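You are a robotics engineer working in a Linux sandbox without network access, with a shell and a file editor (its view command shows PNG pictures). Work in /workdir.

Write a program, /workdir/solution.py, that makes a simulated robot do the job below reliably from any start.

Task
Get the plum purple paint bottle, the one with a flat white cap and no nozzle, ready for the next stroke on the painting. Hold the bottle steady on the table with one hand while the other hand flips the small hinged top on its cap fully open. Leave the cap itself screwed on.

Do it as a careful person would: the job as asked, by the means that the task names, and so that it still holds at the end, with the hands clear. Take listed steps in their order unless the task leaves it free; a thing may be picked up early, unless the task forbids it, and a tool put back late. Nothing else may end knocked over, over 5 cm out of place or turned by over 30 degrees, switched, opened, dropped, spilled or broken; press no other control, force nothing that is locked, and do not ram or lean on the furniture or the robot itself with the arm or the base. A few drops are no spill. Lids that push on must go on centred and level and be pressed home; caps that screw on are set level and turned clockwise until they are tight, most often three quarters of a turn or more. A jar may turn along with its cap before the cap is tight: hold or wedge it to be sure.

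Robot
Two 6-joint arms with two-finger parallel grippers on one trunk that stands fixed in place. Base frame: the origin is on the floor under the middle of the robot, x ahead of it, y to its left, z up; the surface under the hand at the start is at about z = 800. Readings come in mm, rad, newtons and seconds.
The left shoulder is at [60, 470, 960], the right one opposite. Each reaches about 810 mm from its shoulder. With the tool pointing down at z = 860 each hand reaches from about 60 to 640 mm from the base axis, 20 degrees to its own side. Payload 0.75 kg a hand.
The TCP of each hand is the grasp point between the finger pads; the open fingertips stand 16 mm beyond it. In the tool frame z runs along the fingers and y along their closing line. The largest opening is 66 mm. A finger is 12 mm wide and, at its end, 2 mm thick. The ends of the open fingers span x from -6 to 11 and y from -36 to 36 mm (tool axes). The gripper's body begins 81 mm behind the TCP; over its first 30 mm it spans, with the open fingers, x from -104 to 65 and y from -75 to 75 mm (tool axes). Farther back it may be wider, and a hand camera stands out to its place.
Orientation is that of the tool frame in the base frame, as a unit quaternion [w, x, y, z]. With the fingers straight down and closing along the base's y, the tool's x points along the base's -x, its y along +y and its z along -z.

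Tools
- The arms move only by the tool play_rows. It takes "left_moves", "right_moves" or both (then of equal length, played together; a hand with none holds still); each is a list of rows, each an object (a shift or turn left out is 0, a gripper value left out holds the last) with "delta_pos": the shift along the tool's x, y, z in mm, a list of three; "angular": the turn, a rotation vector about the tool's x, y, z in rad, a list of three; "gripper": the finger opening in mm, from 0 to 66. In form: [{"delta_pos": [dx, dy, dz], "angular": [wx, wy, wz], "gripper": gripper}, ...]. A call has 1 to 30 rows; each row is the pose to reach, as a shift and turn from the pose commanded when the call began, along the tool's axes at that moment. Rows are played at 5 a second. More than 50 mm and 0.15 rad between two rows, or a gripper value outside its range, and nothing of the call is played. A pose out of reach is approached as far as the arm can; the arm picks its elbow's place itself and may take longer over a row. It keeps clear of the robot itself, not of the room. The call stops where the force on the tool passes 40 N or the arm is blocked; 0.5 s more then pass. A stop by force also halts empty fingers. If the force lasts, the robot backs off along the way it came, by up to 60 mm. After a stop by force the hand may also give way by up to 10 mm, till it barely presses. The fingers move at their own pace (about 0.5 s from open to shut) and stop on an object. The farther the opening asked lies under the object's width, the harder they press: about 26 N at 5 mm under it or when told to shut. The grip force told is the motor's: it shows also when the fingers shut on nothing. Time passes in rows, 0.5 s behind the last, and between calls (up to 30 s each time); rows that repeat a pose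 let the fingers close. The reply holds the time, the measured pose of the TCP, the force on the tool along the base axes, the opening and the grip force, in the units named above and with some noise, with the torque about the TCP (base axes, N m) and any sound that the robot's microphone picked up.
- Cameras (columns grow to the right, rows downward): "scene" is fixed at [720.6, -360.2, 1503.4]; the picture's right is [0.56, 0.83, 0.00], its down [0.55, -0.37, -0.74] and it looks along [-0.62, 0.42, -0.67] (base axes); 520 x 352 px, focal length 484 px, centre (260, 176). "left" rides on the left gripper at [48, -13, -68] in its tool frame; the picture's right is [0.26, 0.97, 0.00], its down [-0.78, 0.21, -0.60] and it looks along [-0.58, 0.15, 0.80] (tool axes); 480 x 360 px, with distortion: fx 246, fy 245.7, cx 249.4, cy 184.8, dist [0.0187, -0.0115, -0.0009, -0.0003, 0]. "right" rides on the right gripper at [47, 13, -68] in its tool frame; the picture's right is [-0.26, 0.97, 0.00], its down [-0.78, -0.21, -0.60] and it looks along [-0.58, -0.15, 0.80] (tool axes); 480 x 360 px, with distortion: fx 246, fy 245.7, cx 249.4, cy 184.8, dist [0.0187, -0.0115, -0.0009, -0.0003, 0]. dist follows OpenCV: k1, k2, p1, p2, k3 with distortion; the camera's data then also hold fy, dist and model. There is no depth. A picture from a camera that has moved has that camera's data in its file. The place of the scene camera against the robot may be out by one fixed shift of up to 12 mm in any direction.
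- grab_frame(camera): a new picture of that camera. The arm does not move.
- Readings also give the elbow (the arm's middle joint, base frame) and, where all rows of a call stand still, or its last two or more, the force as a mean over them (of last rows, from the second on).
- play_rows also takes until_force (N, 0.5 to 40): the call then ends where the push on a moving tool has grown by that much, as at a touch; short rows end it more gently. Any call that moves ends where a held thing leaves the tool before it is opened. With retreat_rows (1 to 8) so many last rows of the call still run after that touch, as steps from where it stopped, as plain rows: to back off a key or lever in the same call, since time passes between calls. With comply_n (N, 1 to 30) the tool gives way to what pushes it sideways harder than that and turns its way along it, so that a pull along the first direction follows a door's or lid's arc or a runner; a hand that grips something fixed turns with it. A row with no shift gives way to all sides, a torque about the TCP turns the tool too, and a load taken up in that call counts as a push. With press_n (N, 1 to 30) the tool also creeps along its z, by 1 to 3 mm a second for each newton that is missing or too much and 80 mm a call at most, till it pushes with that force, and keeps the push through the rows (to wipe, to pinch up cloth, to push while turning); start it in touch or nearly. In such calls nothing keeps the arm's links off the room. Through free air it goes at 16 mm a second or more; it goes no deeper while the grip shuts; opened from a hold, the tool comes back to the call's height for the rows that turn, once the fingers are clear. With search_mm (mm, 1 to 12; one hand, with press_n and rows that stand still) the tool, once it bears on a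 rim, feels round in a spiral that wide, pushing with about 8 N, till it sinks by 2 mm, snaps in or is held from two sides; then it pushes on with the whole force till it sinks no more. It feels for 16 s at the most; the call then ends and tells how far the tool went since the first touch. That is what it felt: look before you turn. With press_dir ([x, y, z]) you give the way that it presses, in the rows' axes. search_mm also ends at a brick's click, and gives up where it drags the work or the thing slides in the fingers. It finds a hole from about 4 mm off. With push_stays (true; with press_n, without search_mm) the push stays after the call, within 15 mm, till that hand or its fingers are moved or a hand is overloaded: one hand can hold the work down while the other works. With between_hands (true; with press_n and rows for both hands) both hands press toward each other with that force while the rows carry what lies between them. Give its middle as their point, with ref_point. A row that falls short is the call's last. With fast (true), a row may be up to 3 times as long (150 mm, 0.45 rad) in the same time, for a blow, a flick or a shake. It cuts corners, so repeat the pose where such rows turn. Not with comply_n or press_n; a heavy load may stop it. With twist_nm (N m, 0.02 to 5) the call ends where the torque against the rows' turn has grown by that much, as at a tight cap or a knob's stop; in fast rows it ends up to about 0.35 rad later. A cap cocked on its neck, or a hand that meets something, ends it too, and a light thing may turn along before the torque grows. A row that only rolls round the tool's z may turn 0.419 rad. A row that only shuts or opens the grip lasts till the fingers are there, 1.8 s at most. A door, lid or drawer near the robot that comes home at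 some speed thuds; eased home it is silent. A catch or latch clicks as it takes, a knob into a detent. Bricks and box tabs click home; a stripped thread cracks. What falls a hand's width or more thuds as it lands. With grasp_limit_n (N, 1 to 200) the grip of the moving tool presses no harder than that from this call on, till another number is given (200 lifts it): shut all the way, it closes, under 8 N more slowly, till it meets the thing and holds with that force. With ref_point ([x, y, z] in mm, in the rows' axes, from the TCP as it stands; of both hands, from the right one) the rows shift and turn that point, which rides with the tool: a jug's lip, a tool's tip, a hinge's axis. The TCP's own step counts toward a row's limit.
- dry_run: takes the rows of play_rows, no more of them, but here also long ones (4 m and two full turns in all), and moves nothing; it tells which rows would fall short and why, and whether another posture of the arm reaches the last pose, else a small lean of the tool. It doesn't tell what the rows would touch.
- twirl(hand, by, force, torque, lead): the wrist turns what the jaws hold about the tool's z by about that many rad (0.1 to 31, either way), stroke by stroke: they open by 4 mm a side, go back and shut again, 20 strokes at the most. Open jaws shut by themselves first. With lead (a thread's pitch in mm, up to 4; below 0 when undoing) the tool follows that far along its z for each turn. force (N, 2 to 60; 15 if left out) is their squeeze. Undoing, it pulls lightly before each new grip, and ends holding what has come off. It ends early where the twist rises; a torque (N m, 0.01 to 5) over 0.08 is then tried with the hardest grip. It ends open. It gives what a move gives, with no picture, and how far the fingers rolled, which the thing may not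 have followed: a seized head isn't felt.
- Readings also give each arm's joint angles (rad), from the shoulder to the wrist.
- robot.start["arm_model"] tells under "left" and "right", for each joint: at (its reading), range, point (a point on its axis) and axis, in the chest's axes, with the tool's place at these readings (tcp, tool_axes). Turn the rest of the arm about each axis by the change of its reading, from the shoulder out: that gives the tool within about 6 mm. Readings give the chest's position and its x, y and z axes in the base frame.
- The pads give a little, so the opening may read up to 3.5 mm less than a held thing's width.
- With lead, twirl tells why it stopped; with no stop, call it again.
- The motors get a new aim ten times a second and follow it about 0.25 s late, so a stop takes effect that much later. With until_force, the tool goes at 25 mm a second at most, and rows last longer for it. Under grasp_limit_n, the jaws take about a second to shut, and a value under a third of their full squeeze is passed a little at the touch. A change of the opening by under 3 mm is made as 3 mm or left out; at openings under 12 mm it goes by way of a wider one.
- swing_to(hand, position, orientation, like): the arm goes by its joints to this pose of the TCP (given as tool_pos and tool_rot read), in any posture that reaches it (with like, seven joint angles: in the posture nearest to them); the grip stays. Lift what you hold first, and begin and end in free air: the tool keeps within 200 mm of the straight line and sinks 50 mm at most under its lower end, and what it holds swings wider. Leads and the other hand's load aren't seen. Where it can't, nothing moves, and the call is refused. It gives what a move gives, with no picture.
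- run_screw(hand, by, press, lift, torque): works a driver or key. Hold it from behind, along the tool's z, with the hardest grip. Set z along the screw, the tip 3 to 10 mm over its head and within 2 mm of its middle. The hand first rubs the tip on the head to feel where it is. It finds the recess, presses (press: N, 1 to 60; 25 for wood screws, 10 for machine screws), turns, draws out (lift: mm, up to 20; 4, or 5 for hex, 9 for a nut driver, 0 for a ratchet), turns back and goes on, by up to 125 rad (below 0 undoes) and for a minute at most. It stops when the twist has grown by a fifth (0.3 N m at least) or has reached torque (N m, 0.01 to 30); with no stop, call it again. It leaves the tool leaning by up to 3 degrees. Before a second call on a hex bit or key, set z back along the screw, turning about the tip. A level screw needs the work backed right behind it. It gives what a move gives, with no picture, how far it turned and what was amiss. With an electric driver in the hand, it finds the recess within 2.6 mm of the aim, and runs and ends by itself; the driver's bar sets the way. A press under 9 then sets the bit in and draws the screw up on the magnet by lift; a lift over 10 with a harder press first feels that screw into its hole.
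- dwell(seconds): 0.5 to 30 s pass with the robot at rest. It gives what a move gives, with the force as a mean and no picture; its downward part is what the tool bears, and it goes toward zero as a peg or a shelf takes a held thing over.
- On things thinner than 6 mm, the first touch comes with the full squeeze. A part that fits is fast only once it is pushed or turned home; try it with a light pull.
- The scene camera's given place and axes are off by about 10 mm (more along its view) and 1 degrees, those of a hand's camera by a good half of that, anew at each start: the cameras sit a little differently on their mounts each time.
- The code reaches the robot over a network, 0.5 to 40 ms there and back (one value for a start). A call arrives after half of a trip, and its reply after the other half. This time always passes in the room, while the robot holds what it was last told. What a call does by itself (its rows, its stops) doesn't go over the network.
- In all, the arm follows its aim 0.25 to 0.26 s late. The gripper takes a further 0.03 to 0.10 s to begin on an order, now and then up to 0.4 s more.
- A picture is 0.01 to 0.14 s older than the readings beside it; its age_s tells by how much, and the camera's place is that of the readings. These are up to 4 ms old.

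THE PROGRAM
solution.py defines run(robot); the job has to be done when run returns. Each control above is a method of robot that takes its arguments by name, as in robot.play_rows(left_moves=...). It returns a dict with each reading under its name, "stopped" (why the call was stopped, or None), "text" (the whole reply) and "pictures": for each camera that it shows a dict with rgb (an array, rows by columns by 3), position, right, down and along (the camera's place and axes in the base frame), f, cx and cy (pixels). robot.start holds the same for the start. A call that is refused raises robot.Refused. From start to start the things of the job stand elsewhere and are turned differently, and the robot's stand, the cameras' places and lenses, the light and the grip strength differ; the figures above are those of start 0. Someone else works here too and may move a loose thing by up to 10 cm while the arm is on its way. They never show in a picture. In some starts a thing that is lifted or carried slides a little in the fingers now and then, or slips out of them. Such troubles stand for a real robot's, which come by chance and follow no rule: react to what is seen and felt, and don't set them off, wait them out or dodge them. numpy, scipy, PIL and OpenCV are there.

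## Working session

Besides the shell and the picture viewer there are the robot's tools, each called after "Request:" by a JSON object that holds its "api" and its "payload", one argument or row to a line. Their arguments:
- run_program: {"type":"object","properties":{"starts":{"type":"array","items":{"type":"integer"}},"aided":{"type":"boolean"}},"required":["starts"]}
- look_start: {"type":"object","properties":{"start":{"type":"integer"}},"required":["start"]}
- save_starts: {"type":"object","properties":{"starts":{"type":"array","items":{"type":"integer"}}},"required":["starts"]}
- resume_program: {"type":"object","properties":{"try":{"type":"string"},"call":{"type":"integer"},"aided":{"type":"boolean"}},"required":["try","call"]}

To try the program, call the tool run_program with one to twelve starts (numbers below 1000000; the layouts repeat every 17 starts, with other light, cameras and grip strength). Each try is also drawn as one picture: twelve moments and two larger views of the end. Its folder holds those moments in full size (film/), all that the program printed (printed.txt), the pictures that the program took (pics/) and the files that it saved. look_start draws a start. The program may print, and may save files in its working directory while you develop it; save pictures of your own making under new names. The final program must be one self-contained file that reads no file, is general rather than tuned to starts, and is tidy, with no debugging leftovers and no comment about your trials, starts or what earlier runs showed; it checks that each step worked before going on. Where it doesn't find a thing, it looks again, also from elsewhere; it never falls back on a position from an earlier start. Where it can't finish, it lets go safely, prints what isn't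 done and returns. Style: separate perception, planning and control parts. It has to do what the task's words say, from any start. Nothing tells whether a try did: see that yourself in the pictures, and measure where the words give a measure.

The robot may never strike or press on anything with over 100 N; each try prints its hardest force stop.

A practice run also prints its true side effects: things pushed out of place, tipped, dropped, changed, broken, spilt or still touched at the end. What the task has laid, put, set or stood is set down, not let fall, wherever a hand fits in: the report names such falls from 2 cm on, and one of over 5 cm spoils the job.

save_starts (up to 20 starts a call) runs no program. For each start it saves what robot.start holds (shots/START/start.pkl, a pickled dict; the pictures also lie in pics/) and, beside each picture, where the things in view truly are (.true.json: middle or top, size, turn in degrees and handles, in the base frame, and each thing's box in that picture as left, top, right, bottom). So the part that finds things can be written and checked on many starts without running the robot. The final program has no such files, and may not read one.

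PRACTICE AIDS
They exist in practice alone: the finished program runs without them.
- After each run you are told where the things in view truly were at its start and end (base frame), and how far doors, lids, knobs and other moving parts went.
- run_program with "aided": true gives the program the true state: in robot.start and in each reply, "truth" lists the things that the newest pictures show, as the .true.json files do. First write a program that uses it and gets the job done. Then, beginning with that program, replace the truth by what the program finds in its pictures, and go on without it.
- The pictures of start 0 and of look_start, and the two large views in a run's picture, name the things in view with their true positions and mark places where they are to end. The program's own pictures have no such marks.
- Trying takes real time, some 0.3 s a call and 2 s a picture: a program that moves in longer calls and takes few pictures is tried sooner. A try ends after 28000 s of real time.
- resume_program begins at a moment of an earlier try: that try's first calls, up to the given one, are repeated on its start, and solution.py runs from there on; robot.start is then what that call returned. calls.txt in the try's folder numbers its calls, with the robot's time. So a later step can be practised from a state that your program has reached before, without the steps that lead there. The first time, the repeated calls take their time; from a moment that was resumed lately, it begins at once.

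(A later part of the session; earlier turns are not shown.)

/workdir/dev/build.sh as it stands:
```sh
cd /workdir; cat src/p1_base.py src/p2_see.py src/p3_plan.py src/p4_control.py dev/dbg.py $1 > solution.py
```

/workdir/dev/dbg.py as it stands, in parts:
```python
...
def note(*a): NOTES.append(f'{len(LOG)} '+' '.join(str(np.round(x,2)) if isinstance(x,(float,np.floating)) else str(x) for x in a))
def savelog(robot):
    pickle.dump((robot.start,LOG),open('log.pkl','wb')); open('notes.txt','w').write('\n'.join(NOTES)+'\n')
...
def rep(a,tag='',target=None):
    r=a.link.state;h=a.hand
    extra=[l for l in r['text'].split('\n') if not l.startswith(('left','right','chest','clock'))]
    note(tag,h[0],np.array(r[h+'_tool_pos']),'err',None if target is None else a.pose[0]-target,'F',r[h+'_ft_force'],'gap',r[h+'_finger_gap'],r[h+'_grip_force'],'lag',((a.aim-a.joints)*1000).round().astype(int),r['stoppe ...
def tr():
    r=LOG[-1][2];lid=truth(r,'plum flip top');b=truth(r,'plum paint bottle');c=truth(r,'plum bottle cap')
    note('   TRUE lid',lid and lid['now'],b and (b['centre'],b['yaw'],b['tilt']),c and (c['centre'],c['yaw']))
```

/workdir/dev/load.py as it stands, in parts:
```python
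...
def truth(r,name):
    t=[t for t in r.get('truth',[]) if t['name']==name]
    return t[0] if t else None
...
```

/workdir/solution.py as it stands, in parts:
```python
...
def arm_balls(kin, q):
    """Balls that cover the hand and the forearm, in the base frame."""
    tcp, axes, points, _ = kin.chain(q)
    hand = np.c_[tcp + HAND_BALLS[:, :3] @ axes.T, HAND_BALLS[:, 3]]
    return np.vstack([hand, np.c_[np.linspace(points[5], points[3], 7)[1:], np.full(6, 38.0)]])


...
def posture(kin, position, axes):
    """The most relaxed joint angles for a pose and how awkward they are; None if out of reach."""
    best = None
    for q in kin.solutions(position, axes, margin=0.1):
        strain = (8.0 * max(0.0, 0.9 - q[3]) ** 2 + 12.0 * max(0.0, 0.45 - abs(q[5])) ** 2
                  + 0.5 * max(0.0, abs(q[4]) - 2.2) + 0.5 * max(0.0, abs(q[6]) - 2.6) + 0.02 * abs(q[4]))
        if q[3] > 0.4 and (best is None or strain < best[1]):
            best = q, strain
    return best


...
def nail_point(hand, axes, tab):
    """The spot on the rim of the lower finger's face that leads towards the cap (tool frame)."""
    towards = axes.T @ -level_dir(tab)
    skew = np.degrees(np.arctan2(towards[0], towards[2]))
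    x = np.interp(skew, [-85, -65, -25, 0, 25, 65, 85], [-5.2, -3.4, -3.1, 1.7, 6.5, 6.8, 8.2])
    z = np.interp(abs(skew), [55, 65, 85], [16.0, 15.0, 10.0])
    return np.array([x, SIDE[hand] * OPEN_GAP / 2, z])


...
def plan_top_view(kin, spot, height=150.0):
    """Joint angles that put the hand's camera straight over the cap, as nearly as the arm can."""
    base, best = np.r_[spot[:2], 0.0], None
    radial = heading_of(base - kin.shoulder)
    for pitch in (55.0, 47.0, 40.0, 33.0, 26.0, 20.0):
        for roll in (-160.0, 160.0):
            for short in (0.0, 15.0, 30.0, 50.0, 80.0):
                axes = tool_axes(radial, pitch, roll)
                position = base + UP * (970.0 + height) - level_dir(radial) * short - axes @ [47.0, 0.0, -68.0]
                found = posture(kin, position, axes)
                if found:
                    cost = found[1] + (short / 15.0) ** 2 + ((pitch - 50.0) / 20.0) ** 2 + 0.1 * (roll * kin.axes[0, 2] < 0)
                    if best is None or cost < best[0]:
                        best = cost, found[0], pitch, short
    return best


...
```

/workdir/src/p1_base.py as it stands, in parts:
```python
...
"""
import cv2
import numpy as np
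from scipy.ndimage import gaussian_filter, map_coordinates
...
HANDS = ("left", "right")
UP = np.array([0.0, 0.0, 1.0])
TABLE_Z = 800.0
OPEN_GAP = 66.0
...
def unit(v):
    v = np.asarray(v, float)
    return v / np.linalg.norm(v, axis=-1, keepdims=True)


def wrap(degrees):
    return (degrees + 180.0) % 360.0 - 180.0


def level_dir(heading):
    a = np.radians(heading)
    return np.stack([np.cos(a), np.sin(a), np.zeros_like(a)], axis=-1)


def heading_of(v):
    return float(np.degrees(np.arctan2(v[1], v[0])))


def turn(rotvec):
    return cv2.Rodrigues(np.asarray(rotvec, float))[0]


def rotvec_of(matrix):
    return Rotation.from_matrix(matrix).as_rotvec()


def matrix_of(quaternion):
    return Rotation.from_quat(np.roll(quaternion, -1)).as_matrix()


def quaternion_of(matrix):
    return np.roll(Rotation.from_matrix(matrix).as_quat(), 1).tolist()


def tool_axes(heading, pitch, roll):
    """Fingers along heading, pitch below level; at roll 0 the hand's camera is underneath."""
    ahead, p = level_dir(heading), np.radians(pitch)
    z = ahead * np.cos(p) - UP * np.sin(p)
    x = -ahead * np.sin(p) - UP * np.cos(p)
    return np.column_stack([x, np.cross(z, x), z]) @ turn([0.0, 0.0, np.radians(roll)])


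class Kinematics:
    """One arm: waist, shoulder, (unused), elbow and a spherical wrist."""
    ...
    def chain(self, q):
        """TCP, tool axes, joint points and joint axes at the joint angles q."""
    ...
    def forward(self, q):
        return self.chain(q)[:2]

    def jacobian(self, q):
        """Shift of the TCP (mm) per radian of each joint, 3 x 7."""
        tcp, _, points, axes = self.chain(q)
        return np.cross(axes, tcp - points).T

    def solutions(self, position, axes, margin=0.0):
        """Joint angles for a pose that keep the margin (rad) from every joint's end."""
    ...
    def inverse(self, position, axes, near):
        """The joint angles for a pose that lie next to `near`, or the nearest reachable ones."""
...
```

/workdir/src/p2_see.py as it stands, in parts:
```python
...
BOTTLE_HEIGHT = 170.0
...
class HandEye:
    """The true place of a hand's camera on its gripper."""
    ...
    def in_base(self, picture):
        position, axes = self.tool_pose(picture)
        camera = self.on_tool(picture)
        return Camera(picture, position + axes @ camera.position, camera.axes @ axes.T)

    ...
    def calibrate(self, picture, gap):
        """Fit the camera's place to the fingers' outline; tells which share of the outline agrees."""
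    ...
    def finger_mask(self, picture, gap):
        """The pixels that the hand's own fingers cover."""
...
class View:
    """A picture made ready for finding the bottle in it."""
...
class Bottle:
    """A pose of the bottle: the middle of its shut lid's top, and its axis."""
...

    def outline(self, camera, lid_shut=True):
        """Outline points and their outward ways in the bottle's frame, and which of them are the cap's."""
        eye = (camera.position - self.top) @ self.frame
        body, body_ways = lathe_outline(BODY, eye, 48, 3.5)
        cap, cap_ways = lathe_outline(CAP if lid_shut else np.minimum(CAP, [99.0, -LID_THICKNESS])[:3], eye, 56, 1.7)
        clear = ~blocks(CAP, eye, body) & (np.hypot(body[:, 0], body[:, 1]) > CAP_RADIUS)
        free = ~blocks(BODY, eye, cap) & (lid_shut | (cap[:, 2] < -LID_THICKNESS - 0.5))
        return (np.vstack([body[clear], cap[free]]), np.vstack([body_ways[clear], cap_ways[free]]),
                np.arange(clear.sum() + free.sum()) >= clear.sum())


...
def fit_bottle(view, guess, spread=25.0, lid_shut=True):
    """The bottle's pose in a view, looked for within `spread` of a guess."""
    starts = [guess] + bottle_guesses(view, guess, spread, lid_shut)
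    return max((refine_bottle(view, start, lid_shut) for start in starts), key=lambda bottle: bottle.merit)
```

View /workdir/dev/m.png

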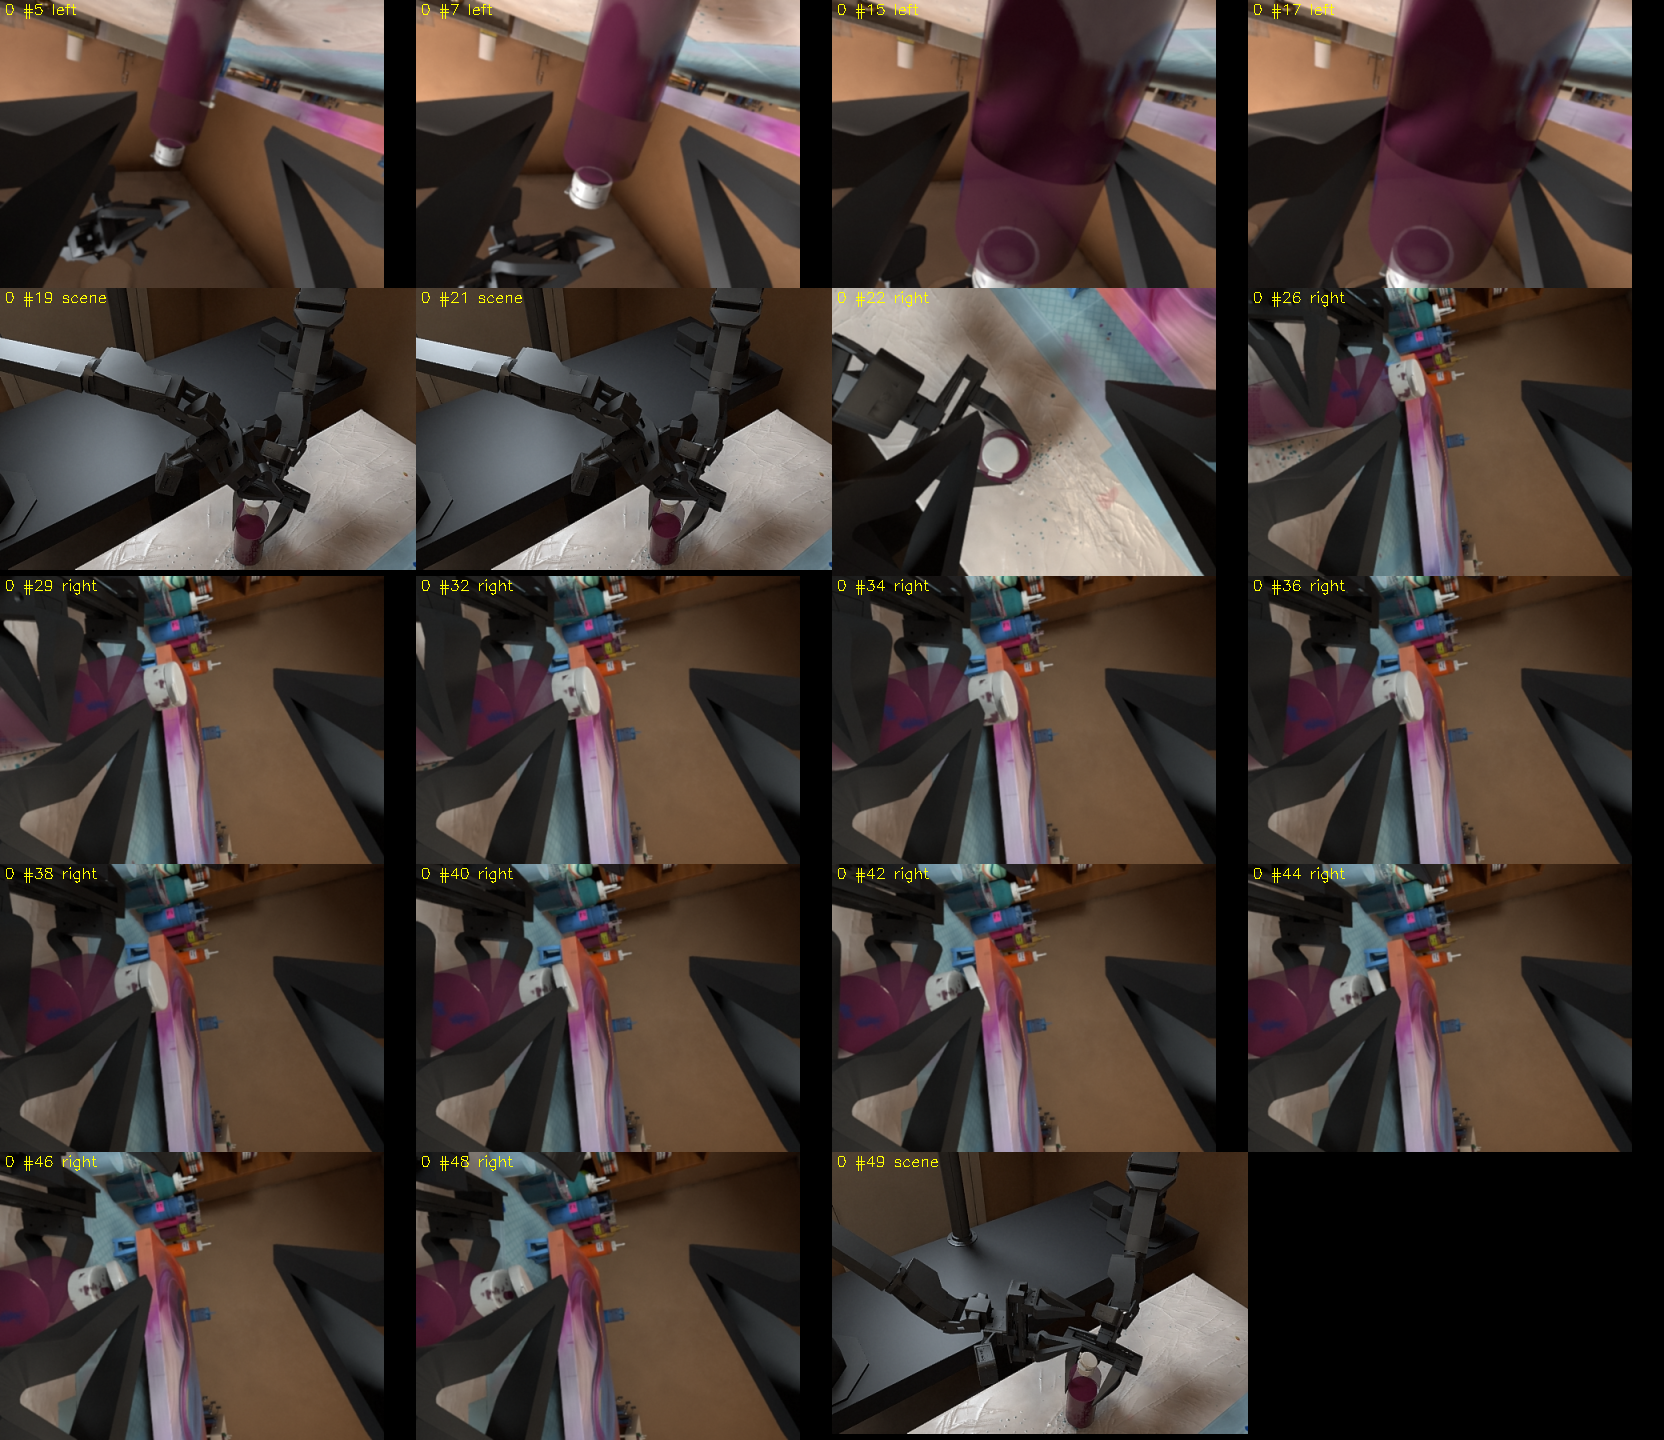

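```bash
cd /workdir && cp -r src src_v1 && cat > src/p3_plan.py <<'EOF'


# ======================================================================================
# Planning
# ======================================================================================

# Balls (x, y, z, radius) that cover the open gripper, in the tool frame.
HAND_BALLS = np.array([
    [2, -35, 8, 8], [2, 35, 8, 8], [0, -41, -12, 13], [0, 41, -12, 13], [0, -47, -38, 21], [0, 47, -38, 21],
    [0, -48, -68, 26], [0, 48, -68, 26], [0, -48, -105, 38], [0, 48, -105, 38], [0, 0, -110, 40],
    [-74, 0, -100, 38], [42, 0, -90, 28], [0, 0, -155, 45], [0, 0, -200, 45]], float)
SIDE = {"left": 1.0, "right": -1.0}
HOLD_HEIGHT = 95.0
HOLD_PITCH = 15.0
FLIP_PITCH = 12.0

# The way of the flipping finger, as (distance from the bottle's axis towards the tab, height over the lid).
BELOW_TAB = (23.0, -12.0)
LIFT = [(12.0, -12.0), (12.0, -5.0), (11.5, 0.0), (9.5, 6.0), (6.5, 11.0), (3.0, 14.0)]
SWEEP = [(-6.0, 15.0), (-18.0, 15.0), (-28.0, 14.5)]

Plan = namedtuple("Plan", "flipper flip_heading hold_heading")


def other(hand):
    return HANDS[1 - HANDS.index(hand)]


def arm_balls(kin, q):
    """Balls that cover the hand and the forearm, in the base frame."""
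    tcp, axes, points, _ = kin.chain(q)
    hand = np.c_[tcp + HAND_BALLS[:, :3] @ axes.T, HAND_BALLS[:, 3]]
    return np.vstack([hand, np.c_[np.linspace(points[5], points[3], 7)[1:], np.full(6, 38.0)]])


def bottle_balls(spot):
    """Balls that cover the bottle, with its lid shut or open."""
    return np.array([[spot[0], spot[1], TABLE_Z + height, 35.0] for height in np.linspace(20.0, 165.0, 6)])


def gap_between(a, b):
    return float((np.linalg.norm(a[:, None, :3] - b[None, :, :3], axis=2) - a[:, None, 3] - b[None, :, 3]).min())


def posture(kin, position, axes):
    """The most relaxed joint angles for a pose and how awkward they are; None if out of reach."""
    best = None
    for q in kin.solutions(position, axes, margin=0.1):
        strain = (8.0 * max(0.0, 0.9 - q[3]) ** 2 + 12.0 * max(0.0, 0.45 - abs(q[5])) ** 2
                  + 0.5 * max(0.0, abs(q[4]) - 2.2) + 0.5 * max(0.0, abs(q[6]) - 2.6) + 0.02 * abs(q[4]))
        if q[3] > 0.4 and (best is None or strain < best[1]):
            best = q, strain
    return best


def plan_swing(kin, start, goal, obstacles):
    """Postures to swing through: straight by the joints if that is clear, else over the top."""
    def raised(q, lift):
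        return np.clip(q - lift * np.eye(7)[1], *kin.limits.T)

    def room(route):
        stops = np.vstack([np.linspace(a, b, 12)[1:] for a, b in zip([start] + route, route)])
        return min(gap_between(arm_balls(kin, q), obstacles) for q in stops)

    enough = min(45.0, gap_between(arm_balls(kin, start), obstacles), room([goal] * 0 + [goal]) + 1e9,
                 gap_between(arm_balls(kin, goal), obstacles)) - 3.0
    routes = [[goal]] + [[raised(start, lift), raised(goal, lift), goal] for lift in (0.15, 0.3)]
    return max(routes, key=lambda route: min(room(route), enough))


def lookout(kin, spot):
    """A posture drawn back towards the shoulder, with the hand's camera facing a spot."""
    heading = heading_of(spot - kin.shoulder)
    position = np.r_[kin.shoulder[:2], TABLE_Z + 320.0] + 300.0 * level_dir(heading)
    return posture(kin, position, tool_axes(heading, 75.0, 0.0))[0]


def plan_top_view(kin, spot, obstacles):
    """Joint angles that put the hand's camera straight over the cap, as nearly as the arm can."""
    base, radial, options = np.r_[spot[:2], 0.0], heading_of(spot - kin.shoulder), []
    for pitch, roll, short in product((55.0, 47.0, 40.0, 33.0, 26.0, 20.0), (-160.0, 160.0), (0, 15, 30, 50, 80, 120)):
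        axes = tool_axes(radial, pitch, roll)
        eye = base + UP * (TABLE_Z + BOTTLE_HEIGHT + 150.0) - level_dir(radial) * short
        found = posture(kin, eye - axes @ [47.0, 0.0, -68.0], axes)
        if found and gap_between(arm_balls(kin, found[0]), obstacles) > 15.0:
            cost = found[1] + (short / 15.0) ** 2 + ((pitch - 50.0) / 20.0) ** 2
            options.append((cost + 0.1 * (roll * kin.shoulder[1] < 0), found[0]))
    return min(options, key=lambda option: option[0])[1] if options else None


def leaned(axes, bottle):
    """Tool axes turned by as much as the bottle is seen to lean, which is the hand's own error."""
    return turn(np.cross(UP, bottle.axis)) @ axes


def flip_axes(hand, heading):
    """Fingers one above the other, with the camera above the lower one."""
    return tool_axes(heading, FLIP_PITCH, -90.0 * SIDE[hand])


def nail_point(hand, axes, tab):
    """The spot on the rim of the lower finger's face that leads towards the cap (tool frame)."""
    towards = axes.T @ -level_dir(tab)
    skew = np.degrees(np.arctan2(towards[0], towards[2]))
    x = np.interp(skew, [-85, -65, -25, 0, 25, 65, 85], [-5.2, -3.4, -3.1, 1.7, 6.5, 6.8, 8.2])
    z = np.interp(abs(skew), [55, 65, 85], [16.0, 15.0, 10.0])
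    return np.array([x, SIDE[hand] * OPEN_GAP / 2, z])


def flip_position(hand, axes, bottle, tab, spot):
    """The TCP that puts the lower finger's leading spot at (out, height) from the middle of the lid."""
    nail = bottle.top + np.array([spot[0], 0.0, spot[1]]) @ bottle.tab_axes(tab)
    return nail - axes @ nail_point(hand, axes, tab)


def plan_job(kins, spot, tab, flippers=HANDS, hold_heading=None):
    """Choose who flips and the headings from which the two hands come."""
    bottle, options = Bottle(np.r_[spot[:2], TABLE_Z + BOTTLE_HEIGHT]), []
    for hand in flippers:
        kin, mate = kins[hand], kins[other(hand)]
        holds, radial = [], heading_of(bottle.top - mate.shoulder)
        for heading in radial + np.arange(-50, 51, 10.0) if hold_heading is None else [hold_heading]:
            found = posture(mate, bottle.at(HOLD_HEIGHT), tool_axes(heading, HOLD_PITCH, 0.0))
            if found:
                holds.append((heading, arm_balls(mate, found[0]), 0.5 * found[1] + (wrap(heading - radial) / 60.0) ** 2))
        for swerve in np.arange(-70, 71, 5.0):
            heading = heading_of(bottle.top - kin.shoulder) + swerve
            skew, axes = abs(wrap(tab + 180.0 - heading)), flip_axes(hand, heading)
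            found = [posture(kin, flip_position(hand, axes, bottle, tab, nail), axes)
                     for nail in ((35.0, -12.0), LIFT[0], LIFT[-1], (-38.0, 14.0))]
            if skew > 110.0 or not all(found):
                continue
            cost = (skew / 65.0) ** 4 + (skew / 90.0) ** 2 + (swerve / 60.0) ** 2 + max(f[1] for f in found)
            balls = np.vstack([arm_balls(kin, f[0]) for f in found])
            for held, held_balls, held_cost in holds:
                room = gap_between(balls, held_balls)
                if room > 8.0:
                    options.append((cost + held_cost + (max(0.0, 35.0 - room) / 20.0) ** 2, Plan(hand, heading, held)))
    return min(options)[1] if options else None
EOF
python - <<'EOF'
import re
s=open('/workdir/src/p3_plan.py').read()
s=s.replace("""    enough = min(45.0, gap_between(arm_balls(kin, start), obstacles), room([goal] * 0 + [goal]) + 1e9,
                 gap_between(arm_balls(kin, goal), obstacles)) - 3.0
""","""    enough = min([45.0] + [gap_between(arm_balls(kin, q), obstacles) for q in (start, goal)]) - 3.0
""")
open('/workdir/src/p3_plan.py','w').write(s)
s=open('/workdir/src/p1_base.py').read()
s=s.replace('import cv2\n','from collections import namedtuple\nfrom itertools import product\n\nimport cv2\n')
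open('/workdir/src/p1_base.py','w').write(s)
s=open('/workdir/src/p2_see.py').read()
s=s.replace('''    def outline(self, camera, lid_shut=True):
        """Outline points and their''','''    def tab_axes(self, tab):
        """Rows: out towards a tab at that heading, across, and up."""
        across = unit(np.cross(self.axis, level_dir(tab)))
        return np.array([np.cross(across, self.axis), across, self.axis])

    def outline(self, camera, lid_shut=True):
        """Outline points and their''')
open('/workdir/src/p2_see.py','w').write(s)
EOF
cat > src/p4_control.py <<'EOF'


# ======================================================================================
# Control
# ======================================================================================

class Link:
    """The robot and its latest readings."""

    def __init__(self, robot):
        self.robot = robot
        self.state = robot.start

    def call(self, name, **arguments):
        reply = getattr(self.robot, name)(**arguments)
        if "left_tool_pos" in reply:
            self.state = reply
        return reply

    def picture(self, camera):
        return self.call("grab_frame", camera=camera)["pictures"][camera]


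class Arm:
    """Moves one arm, leading each joint by the lag that its friction and weight cause."""

    LAG_BACK = np.array([-3.0, -38.0, 0.0, -12.0, -4.0, -9.0, -4.0]) / 1000
    LAG_FORTH = np.array([3.0, -5.0, 0.0, 1.0, 4.0, 8.0, 4.0]) / 1000
    STILL = np.array([0.7, 0.7, 1.0, 0.9, 4.0, 2.0, 6.0]) / 1000
    PROBE = np.array([10.0, 20.0, 0.0, 20.0, 30.0, 30.0, 30.0]) / 1000

    def __init__(self, link, hand):
        start = link.robot.start
        self.link, self.hand = link, hand
        self.kin = Kinematics(start["arm_model"][hand], np.array(start["chest position"]), start["chest axes"])
        self.lag = np.array([self.LAG_BACK, self.LAG_FORTH])
        self.aim = self.joints

    def read(self, name):
        return np.array(self.link.state[f"{self.hand}_{name}"], float)

    @property
    def joints(self):
        return self.kin.inverse(*self.pose, self.read("joint angles"))

    @property
    def pose(self):
        return self.read("tool_pos"), matrix_of(self.read("tool_rot"))

    @property
    def gap(self):
        return float(self.read("finger_gap"))

    @property
    def balls(self):
        return arm_balls(self.kin, self.joints)

    def swing(self, joints):
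        """Go by the joints through free air."""
        aim = np.clip(joints + self.lag.mean(axis=0), *self.kin.limits.T)
        position, axes = self.kin.forward(aim)
        reply = self.link.call("swing_to", hand=self.hand, position=position.tolist(),
                               orientation=quaternion_of(axes), like=aim.tolist())
        self.aim = self.joints if reply["stopped"] else aim
        return reply["stopped"]

    def play(self, aims, gap=None, **options):
        """Play a list of joint aims; tells why the arm stopped, if it did."""
        aims = self.spaced(aims)
        for first in range(0, len(aims), 30):
            origin, axes = self.kin.forward(self.aim)
            rows = []
            for aim in aims[first:first + 30]:
                position, tool = self.kin.forward(aim)
                rows.append({"delta_pos": (axes.T @ (position - origin)).tolist(),
                             "angular": rotvec_of(axes.T @ tool).tolist()})
                if gap is not None:
                    rows[-1]["gripper"] = float(gap)
            stopped = self.link.call("play_rows", **{f"{self.hand}_moves": rows}, **options)["stopped"]
            self.aim = self.joints if stopped else aim
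            if stopped:
                return stopped
        return None

    def spaced(self, aims):
        """Put in rows wherever a step would be too long for the robot."""
        rows, last = [], self.aim
        for aim in aims:
            (p0, r0), (p1, r1) = self.kin.forward(last), self.kin.forward(aim)
            count = int(max(np.linalg.norm(p1 - p0) / 45.0, np.linalg.norm(rotvec_of(r0.T @ r1)) / 0.13)) + 1
            rows += [last + (aim - last) * k / count for k in range(1, count + 1)]
            last = aim
        return rows

    def gauge_lag(self):
        """Rock all joints a little both ways, in free air, to learn their lags in this posture."""
        middle = self.joints
        for way, sign in ((0, -1.0), (1, 1.0)):
            before = self.joints
            self.play([np.clip(middle + self.lag[way] + sign * self.PROBE, *self.kin.limits.T)] * 2)
            moved = sign * (self.joints - before) > 3 * self.STILL
            self.lag[way] = np.where(moved | (self.PROBE > 0), self.aim - self.joints, self.lag[way])

    def follow(self, positions, axes, step=25.0, free=True):
        """Take the TCP along straight lines through positions; in free air the lags are learned on."""
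        start, tool = self.pose
        begin = at = self.joints
        aim, aims, way = self.aim.copy(), [], np.zeros(7, int)
        for position in positions:
            swivel = rotvec_of(tool.T @ axes)
            count = int(max(np.linalg.norm(position - start) / step, np.linalg.norm(swivel) / 0.07)) + 1
            for share in np.arange(1, count + 1) / count:
                q = self.kin.inverse(start + share * (position - start), tool @ turn(share * swivel), at)
                moving = np.abs(q - at) > self.STILL
                way = np.where(moving, q > at, way)
                aim = np.where(moving, q + self.lag[way, np.arange(7)], aim)
                at = np.where(moving, q, at)
                aims.append(np.clip(aim, *self.kin.limits.T))
            start, tool = position, axes
        stopped = self.play(aims)
        if free and not stopped:
            now = self.joints
            for j in np.flatnonzero(np.abs(at - begin) > 2 * self.STILL):
                self.lag[way[j], j] += 0.6 * np.clip(self.aim[j] - now[j] - self.lag[way[j], j], -0.015, 0.015)
        return stopped

    def settle(self, position, axes, within=1.5, tries=3, step=25.0):
        """Move to a pose and correct what is left over."""
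        for _ in range(tries):
            stopped = self.follow([position], axes, step)
            if stopped or np.linalg.norm(self.pose[0] - position) < within:
                return stopped
        return None

    def bear_down(self):
        """Without moving, set the joints so that their friction resists being lifted."""
        q = self.joints
        sinks = np.clip(-self.kin.jacobian(q)[2] / 150.0, -1.0, 1.0)
        return self.play([q + self.lag.mean(axis=0) + 0.4 * sinks * (self.lag[1] - self.lag[0])] * 2)

    def grip(self, gap, rows=2, **options):
        return self.play([self.aim] * rows, gap, **options)
EOF
cat > dev/plan_t.py <<'EOF'
exec(open('/workdir/dev/load.py').read())
for s in range(17):
    st=pickle.load(open(f'shots/{s}/start.pkl','rb'))
    T=json.load(open(f'shots/{s}/pics/000_scene.true.json'))['things']
    lid=[t for t in T if t['name']=='plum flip top'][0];c=np.array(lid['centre']);tab=heading_of(np.array(lid['handles'][0])-c)
    kins={h:Kinematics(st['arm_model'][h],np.array(st['chest position']),st['chest axes']) for h in HANDS}
    t=time.time();p=plan_job(kins,c,tab);t=time.time()-t
    b=Bottle(c+UP*3);ax=flip_axes(p.flipper,p.flip_heading)
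    q=posture(kins[p.flipper],flip_position(p.flipper,ax,b,tab,LIFT[0]),ax);qh=posture(kins[other(p.flipper)],b.at(95),tool_axes(p.hold_heading,15,0))
    print(s,c,round(tab),p.flipper,round(p.flip_heading),round(p.hold_heading),'skew',round(wrap(tab+180-p.flip_heading)),np.degrees(q[0]).round(),round(q[1],1),np.degrees(qh[0]).round(),round(qh[1],1),round(t,2))
EOF
python dev/plan_t.py
cat > dev/e5.py <<'EOF'
def run(robot):
    link=Link(robot);arms={h:Arm(link,h) for h in HANDS};eyes={h:HandEye(h) for h in HANDS}
    for h in HANDS: eyes[h].calibrate(robot.start['pictures'][h],66)
    def look(h,guess,spread=30,shut=True,tag=''):
        pic=link.picture(h);v=View(eyes[h].in_base(pic),eyes[h].finger_mask(pic,arms[h].gap))
        b=fit_bottle(v,guess,spread,shut);note('see',tag,h,b.top,np.degrees(b.axis[:2]),b.cap_share,b.body_share);tr();return b
    def swing(A,q):
        obst=np.vstack([bottle_balls(c),arms[other(A.hand)].balls])
        route=plan_swing(A.kin,A.joints,q,obst)
        for r in route: A.swing(r)
        rep(A,'swing%d'%len(route),A.kin.forward(q)[0])
    try:
        lid=truth(robot.start,'plum flip top') or {'centre':None}; c=np.array(lid['centre']);tab=heading_of(np.array(lid['handles'][0])-c)
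        f,fa,ha=plan_job({h:a.kin for h,a in arms.items()},c,tab)
        F,H=arms[f],arms[other(f)]
        note(f,fa,ha,tab,'skew',wrap(tab+180-fa))
        for A in (H,F): swing(A,lookout(A.kin,c))
        for cam in ('scene','left','right'): link.picture(cam)
        swing(F,plan_top_view(F.kin,c,H.balls))
        b=Bottle(c+UP*3)
        bf=look(f,b,tag='top')
        Rh=tool_axes(ha,HOLD_PITCH,0)
        swing(H,posture(H.kin,b.at(220)-level_dir(ha)*170,Rh)[0])
        for back in (130,65):
            p=b.at(HOLD_HEIGHT)-level_dir(ha)*back
            H.settle(p,Rh,4,2);rep(H,'hold',p)
            if back==130: H.gauge_lag();note('lag',(H.lag*1000).round().astype(int).tolist())
            b=look(H.hand,b)
        z=Rh[:,2];y=unit(np.cross(b.axis,z));Rh=np.column_stack([np.cross(y,z),y,z])
        for back in (30,0):
            p=b.at(HOLD_HEIGHT)-level_dir(ha)*back
            H.settle(p,Rh,1.5,3,12);rep(H,'hold',p)
            b2=look(H.hand,b,6);note('offset',H.pose[1].T@(b2.at(HOLD_HEIGHT)-H.pose[0]))
        H.grip(0,6,grasp_limit_n=20);rep(H,'grip')
        b2=look(H.hand,b,6);note('offset',H.pose[1].T@(b2.at(HOLD_HEIGHT)-H.pose[0]))
        H.bear_down();rep(H,'bear')
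        b=look(f,bf,tag='top')
        Rf=flip_axes(f,fa)
        p=flip_position(f,Rf,b,tab,(23,45))-level_dir(fa)*50
        swing(F,posture(F.kin,p,Rf)[0])
        p=flip_position(f,Rf,b,tab,(23,0))-level_dir(fa)*50
        F.settle(p,Rf,5,1);F.gauge_lag();note('lag',(F.lag*1000).round().astype(int).tolist());rep(F,'pre',p);b=look(f,b)
        def nail(b):
            p,R=F.pose;return b.tab_axes(tab)@(p+R@nail_point(f,Rf,tab)-b.top)
        for back in (14,0):
            p=flip_position(f,Rf,b,tab,BELOW_TAB)-level_dir(fa)*back
            F.settle(p,Rf,1.5,3);rep(F,'pre',p);b=look(f,b,8)
        note('nail',nail(b))
        for way in (LIFT[:1],LIFT[1:3],LIFT[3:],SWEEP[:1],SWEEP[1:2],SWEEP[2:],[(-32,14)],[(-36,13)],[(-40,12)]):
            ps=[flip_position(f,Rf,b,tab,w) for w in way]
            F.follow(ps,Rf,4,free=False);rep(F,'flip',ps[-1]);rep(H,'  holder');note('nail',way[-1],nail(b));link.picture(f);tr()
        for w,back in (((-10,22),0),((20,22),15),((23,0),45)):
            p=flip_position(f,Rf,b,tab,w)-level_dir(fa)*back
            F.follow([p],Rf,10);rep(F,'out',p);b2=look(f,b,8,False)
        F.follow([F.pose[0]+UP*55],Rf)
        link.picture('scene')
        swing(F,plan_top_view(F.kin,c,H.balls));look(f,bf,20,False,'top')
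        H.grip(66,4);rep(H,'open');link.picture(f);tr()
        p=H.pose[0]-level_dir(ha)*70
        H.follow([p],Rh,12);rep(H,'away',p);look(H.hand,b,30,False)
        H.follow([p-level_dir(ha)*60,p-level_dir(ha)*90+UP*130],Rh);look(H.hand,b,30,False)
        for A in (H,F): swing(A,lookout(A.kin,c))
        for cam in ('scene','left','right'): link.picture(cam)
        tr()
    finally:
        savelog(robot)
EOF
sh dev/build.sh dev/e5.py
```

```text
0 [435. -69. 967.] -142 right 52 -55 skew -14 [ 44.  11.   0. 122. -14. -32. 100.] 0.0 [ 55.  41.   0.  91.  -0. -27.  -0.] 0.0 0.07
1 [ 529. -114.  967.] 31 left -76 87 skew -73 [41. 57.  0. 41. 80. 35.  4.] 0.3 [ 20.  44.   0.  84. -88. -63.  54.] 0.0 0.04
2 [378. -60. 967.] 10 left -114 72 skew -56 [ 39.  46.   0.  62.  83.  72. -15.] 0.0 [ 41.  26.   0. 122. -41. -49.  21.] 0.0 0.05
3 [ 457. -113.  967.] -167 right 32 -76 skew -19 [ 50.  10.   0. 124.  30. -36.  68.] 0.0 [ 49.  51.   0.  70. -63. -30.  52.] 0.0 0.07
4 [408. -25. 967.] -10 right 117 -75 skew 53 [ 30.  43.   0.  67.  80.  83. -19.] 0.0 [ 46.  36.   0. 101. -46. -40.  30.] 0.0 0.05
5 [459.  74. 967.] -114 right 74 -35 skew -7 [ 45.  33.   0.  86. -64. -32. 144.] 0.0 [ 50.  30.   0. 115.  22. -41. -13.] 0.0 0.06
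6 [478.   5. 967.] -21 right 104 -78 skew 56 [ 30.  49.   0.  56.  82.  72. -12.] 0.0 [ 36.  41.   0.  90. -66. -45.  45.] 0.0 0.05
7 [510.  17. 967.] 24 left -95 87 skew -61 [ 27.  46.   0.  61.  84.  66. -14.] 0.0 [ 34.  52.   0.  69. -85. -51.  62.] 0.0 0.04
8 [488. -69. 967.] 24 left -92 83 skew -65 [36. 50.  0. 54. 85. 54. -8.] 0.0 [ 27.  40.   0.  94. -77. -55.  47.] 0.0 0.05
9 [561.  20. 967.] 142 left -57 54 skew 19 [ 36.  31.   0.  89. -52. -27. 134.] 0.0 [ 41.  48.   0.  76. -36. -23.  31.] 0.0 0.06
10 [436. -73. 967.] -56 right 82 -105 skew 42 [ 27.  22.   0. 106. -77. -55. 142.] 0.0 [  40.   57.    0.   58.   86.   62. -111.] 0.0 0.05
11 [326. -19. 967.] -103 right 69 -41 skew 7 [ 52.   8.   0. 127. -30. -36. 111.] 0.0 [ 71.  30.   0. 113.  43. -45. -25.] 0.0 0.07
12 [438.  38. 967.] 149 left -44 63 skew 13 [ 52.  15.   0. 116.  17. -30.  77.] 0.0 [ 49.  38.   0.  97. -27. -32.  19.] 0.0 0.08
13 [414. -93. 967.] 28 left -103 87 skew -49 [ 41.  48.   0.  58.  85.  60. -12.] 0.0 [ 28.  31.   0. 111. -74. -59.  37.] 0.0 0.05
14 [ 358. -127.  967.] 177 right 29 -83 skew -32 [ 67.   2.   0. 136.  54. -48.  56.] 0.0 [ 56.  45.   0.  83. -54. -34.  42.] 0.0 0.07
15 [444. -74. 967.] -177 right 31 -75 skew -28 [ 56.  14.   0. 118.  44. -37.  58.] 0.0 [ 47.  45.   0.  83. -54. -34.  41.] 0.0 0.08
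16 [428. -26. 967.] -111 right 65 -43 skew 4 [ 41.  17.   0. 113. -44. -35. 123.] 0.0 [ 58.  36.   0. 101.  25. -34. -18.] 0.0 0.07
```

Request:
{"api": "run_program", "payload": {
  "starts": [0,1],
  "aided": true
}}

```text
start 0: the program ran to its end; ended at 76 s after 79 calls; force stops 0; side effects: none; picture: runs/007_start0/film.png
truly, at the start (base frame, mm): plum paint bottle middle [435.0, -69.0, 880.0], turned -51.0 degrees; plum flip top middle [435.0, -69.0, 967.0], turned to -0.0 degrees (shut 0.0, open 130.0); plum bottle cap middle [435.0, -69.0, 956.0], turned -51.0 degrees
truly, at the end (base frame, mm): plum paint bottle middle [435.0, -68.0, 880.0], turned -51.0 degrees; plum flip top middle [456.0, -51.0, 975.0], turned to 130.0 degrees (shut 0.0, open 130.0); plum bottle cap middle [435.0, -68.0, 956.0], turned -51.0 degrees
truly, parts that move: plum flip top turns from 0 (shut) to 130 (open) degrees: -0 at the start, -0 to 130 on the way, 130 at the end

start 1: the program ran to its end; ended at 77 s after 82 calls; force stops 0; side effects: none; picture: runs/007_start1/film.png
truly, at the start (base frame, mm): plum paint bottle middle [529.0, -114.0, 880.0], turned 122.0 degrees; plum flip top middle [529.0, -114.0, 967.0], turned to -0.0 degrees (shut 0.0, open 130.0); plum bottle cap middle [529.0, -114.0, 956.0], turned 122.0 degrees
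truly, at the end (base frame, mm): plum paint bottle middle [527.0, -114.0, 880.0], turned 122.0 degrees; plum flip top middle [504.0, -129.0, 975.0], turned to 130.0 degrees (shut 0.0, open 130.0); plum bottle cap middle [527.0, -114.0, 956.0], turned 122.0 degrees; sky blue cup lid middle [631.0, 284.0, 894.0], turned -90.0 degrees
truly, parts that move: plum flip top turns from 0 (shut) to 130 (open) degrees: -0 at the start, -0 to 130 on the way, 130 at the end
```

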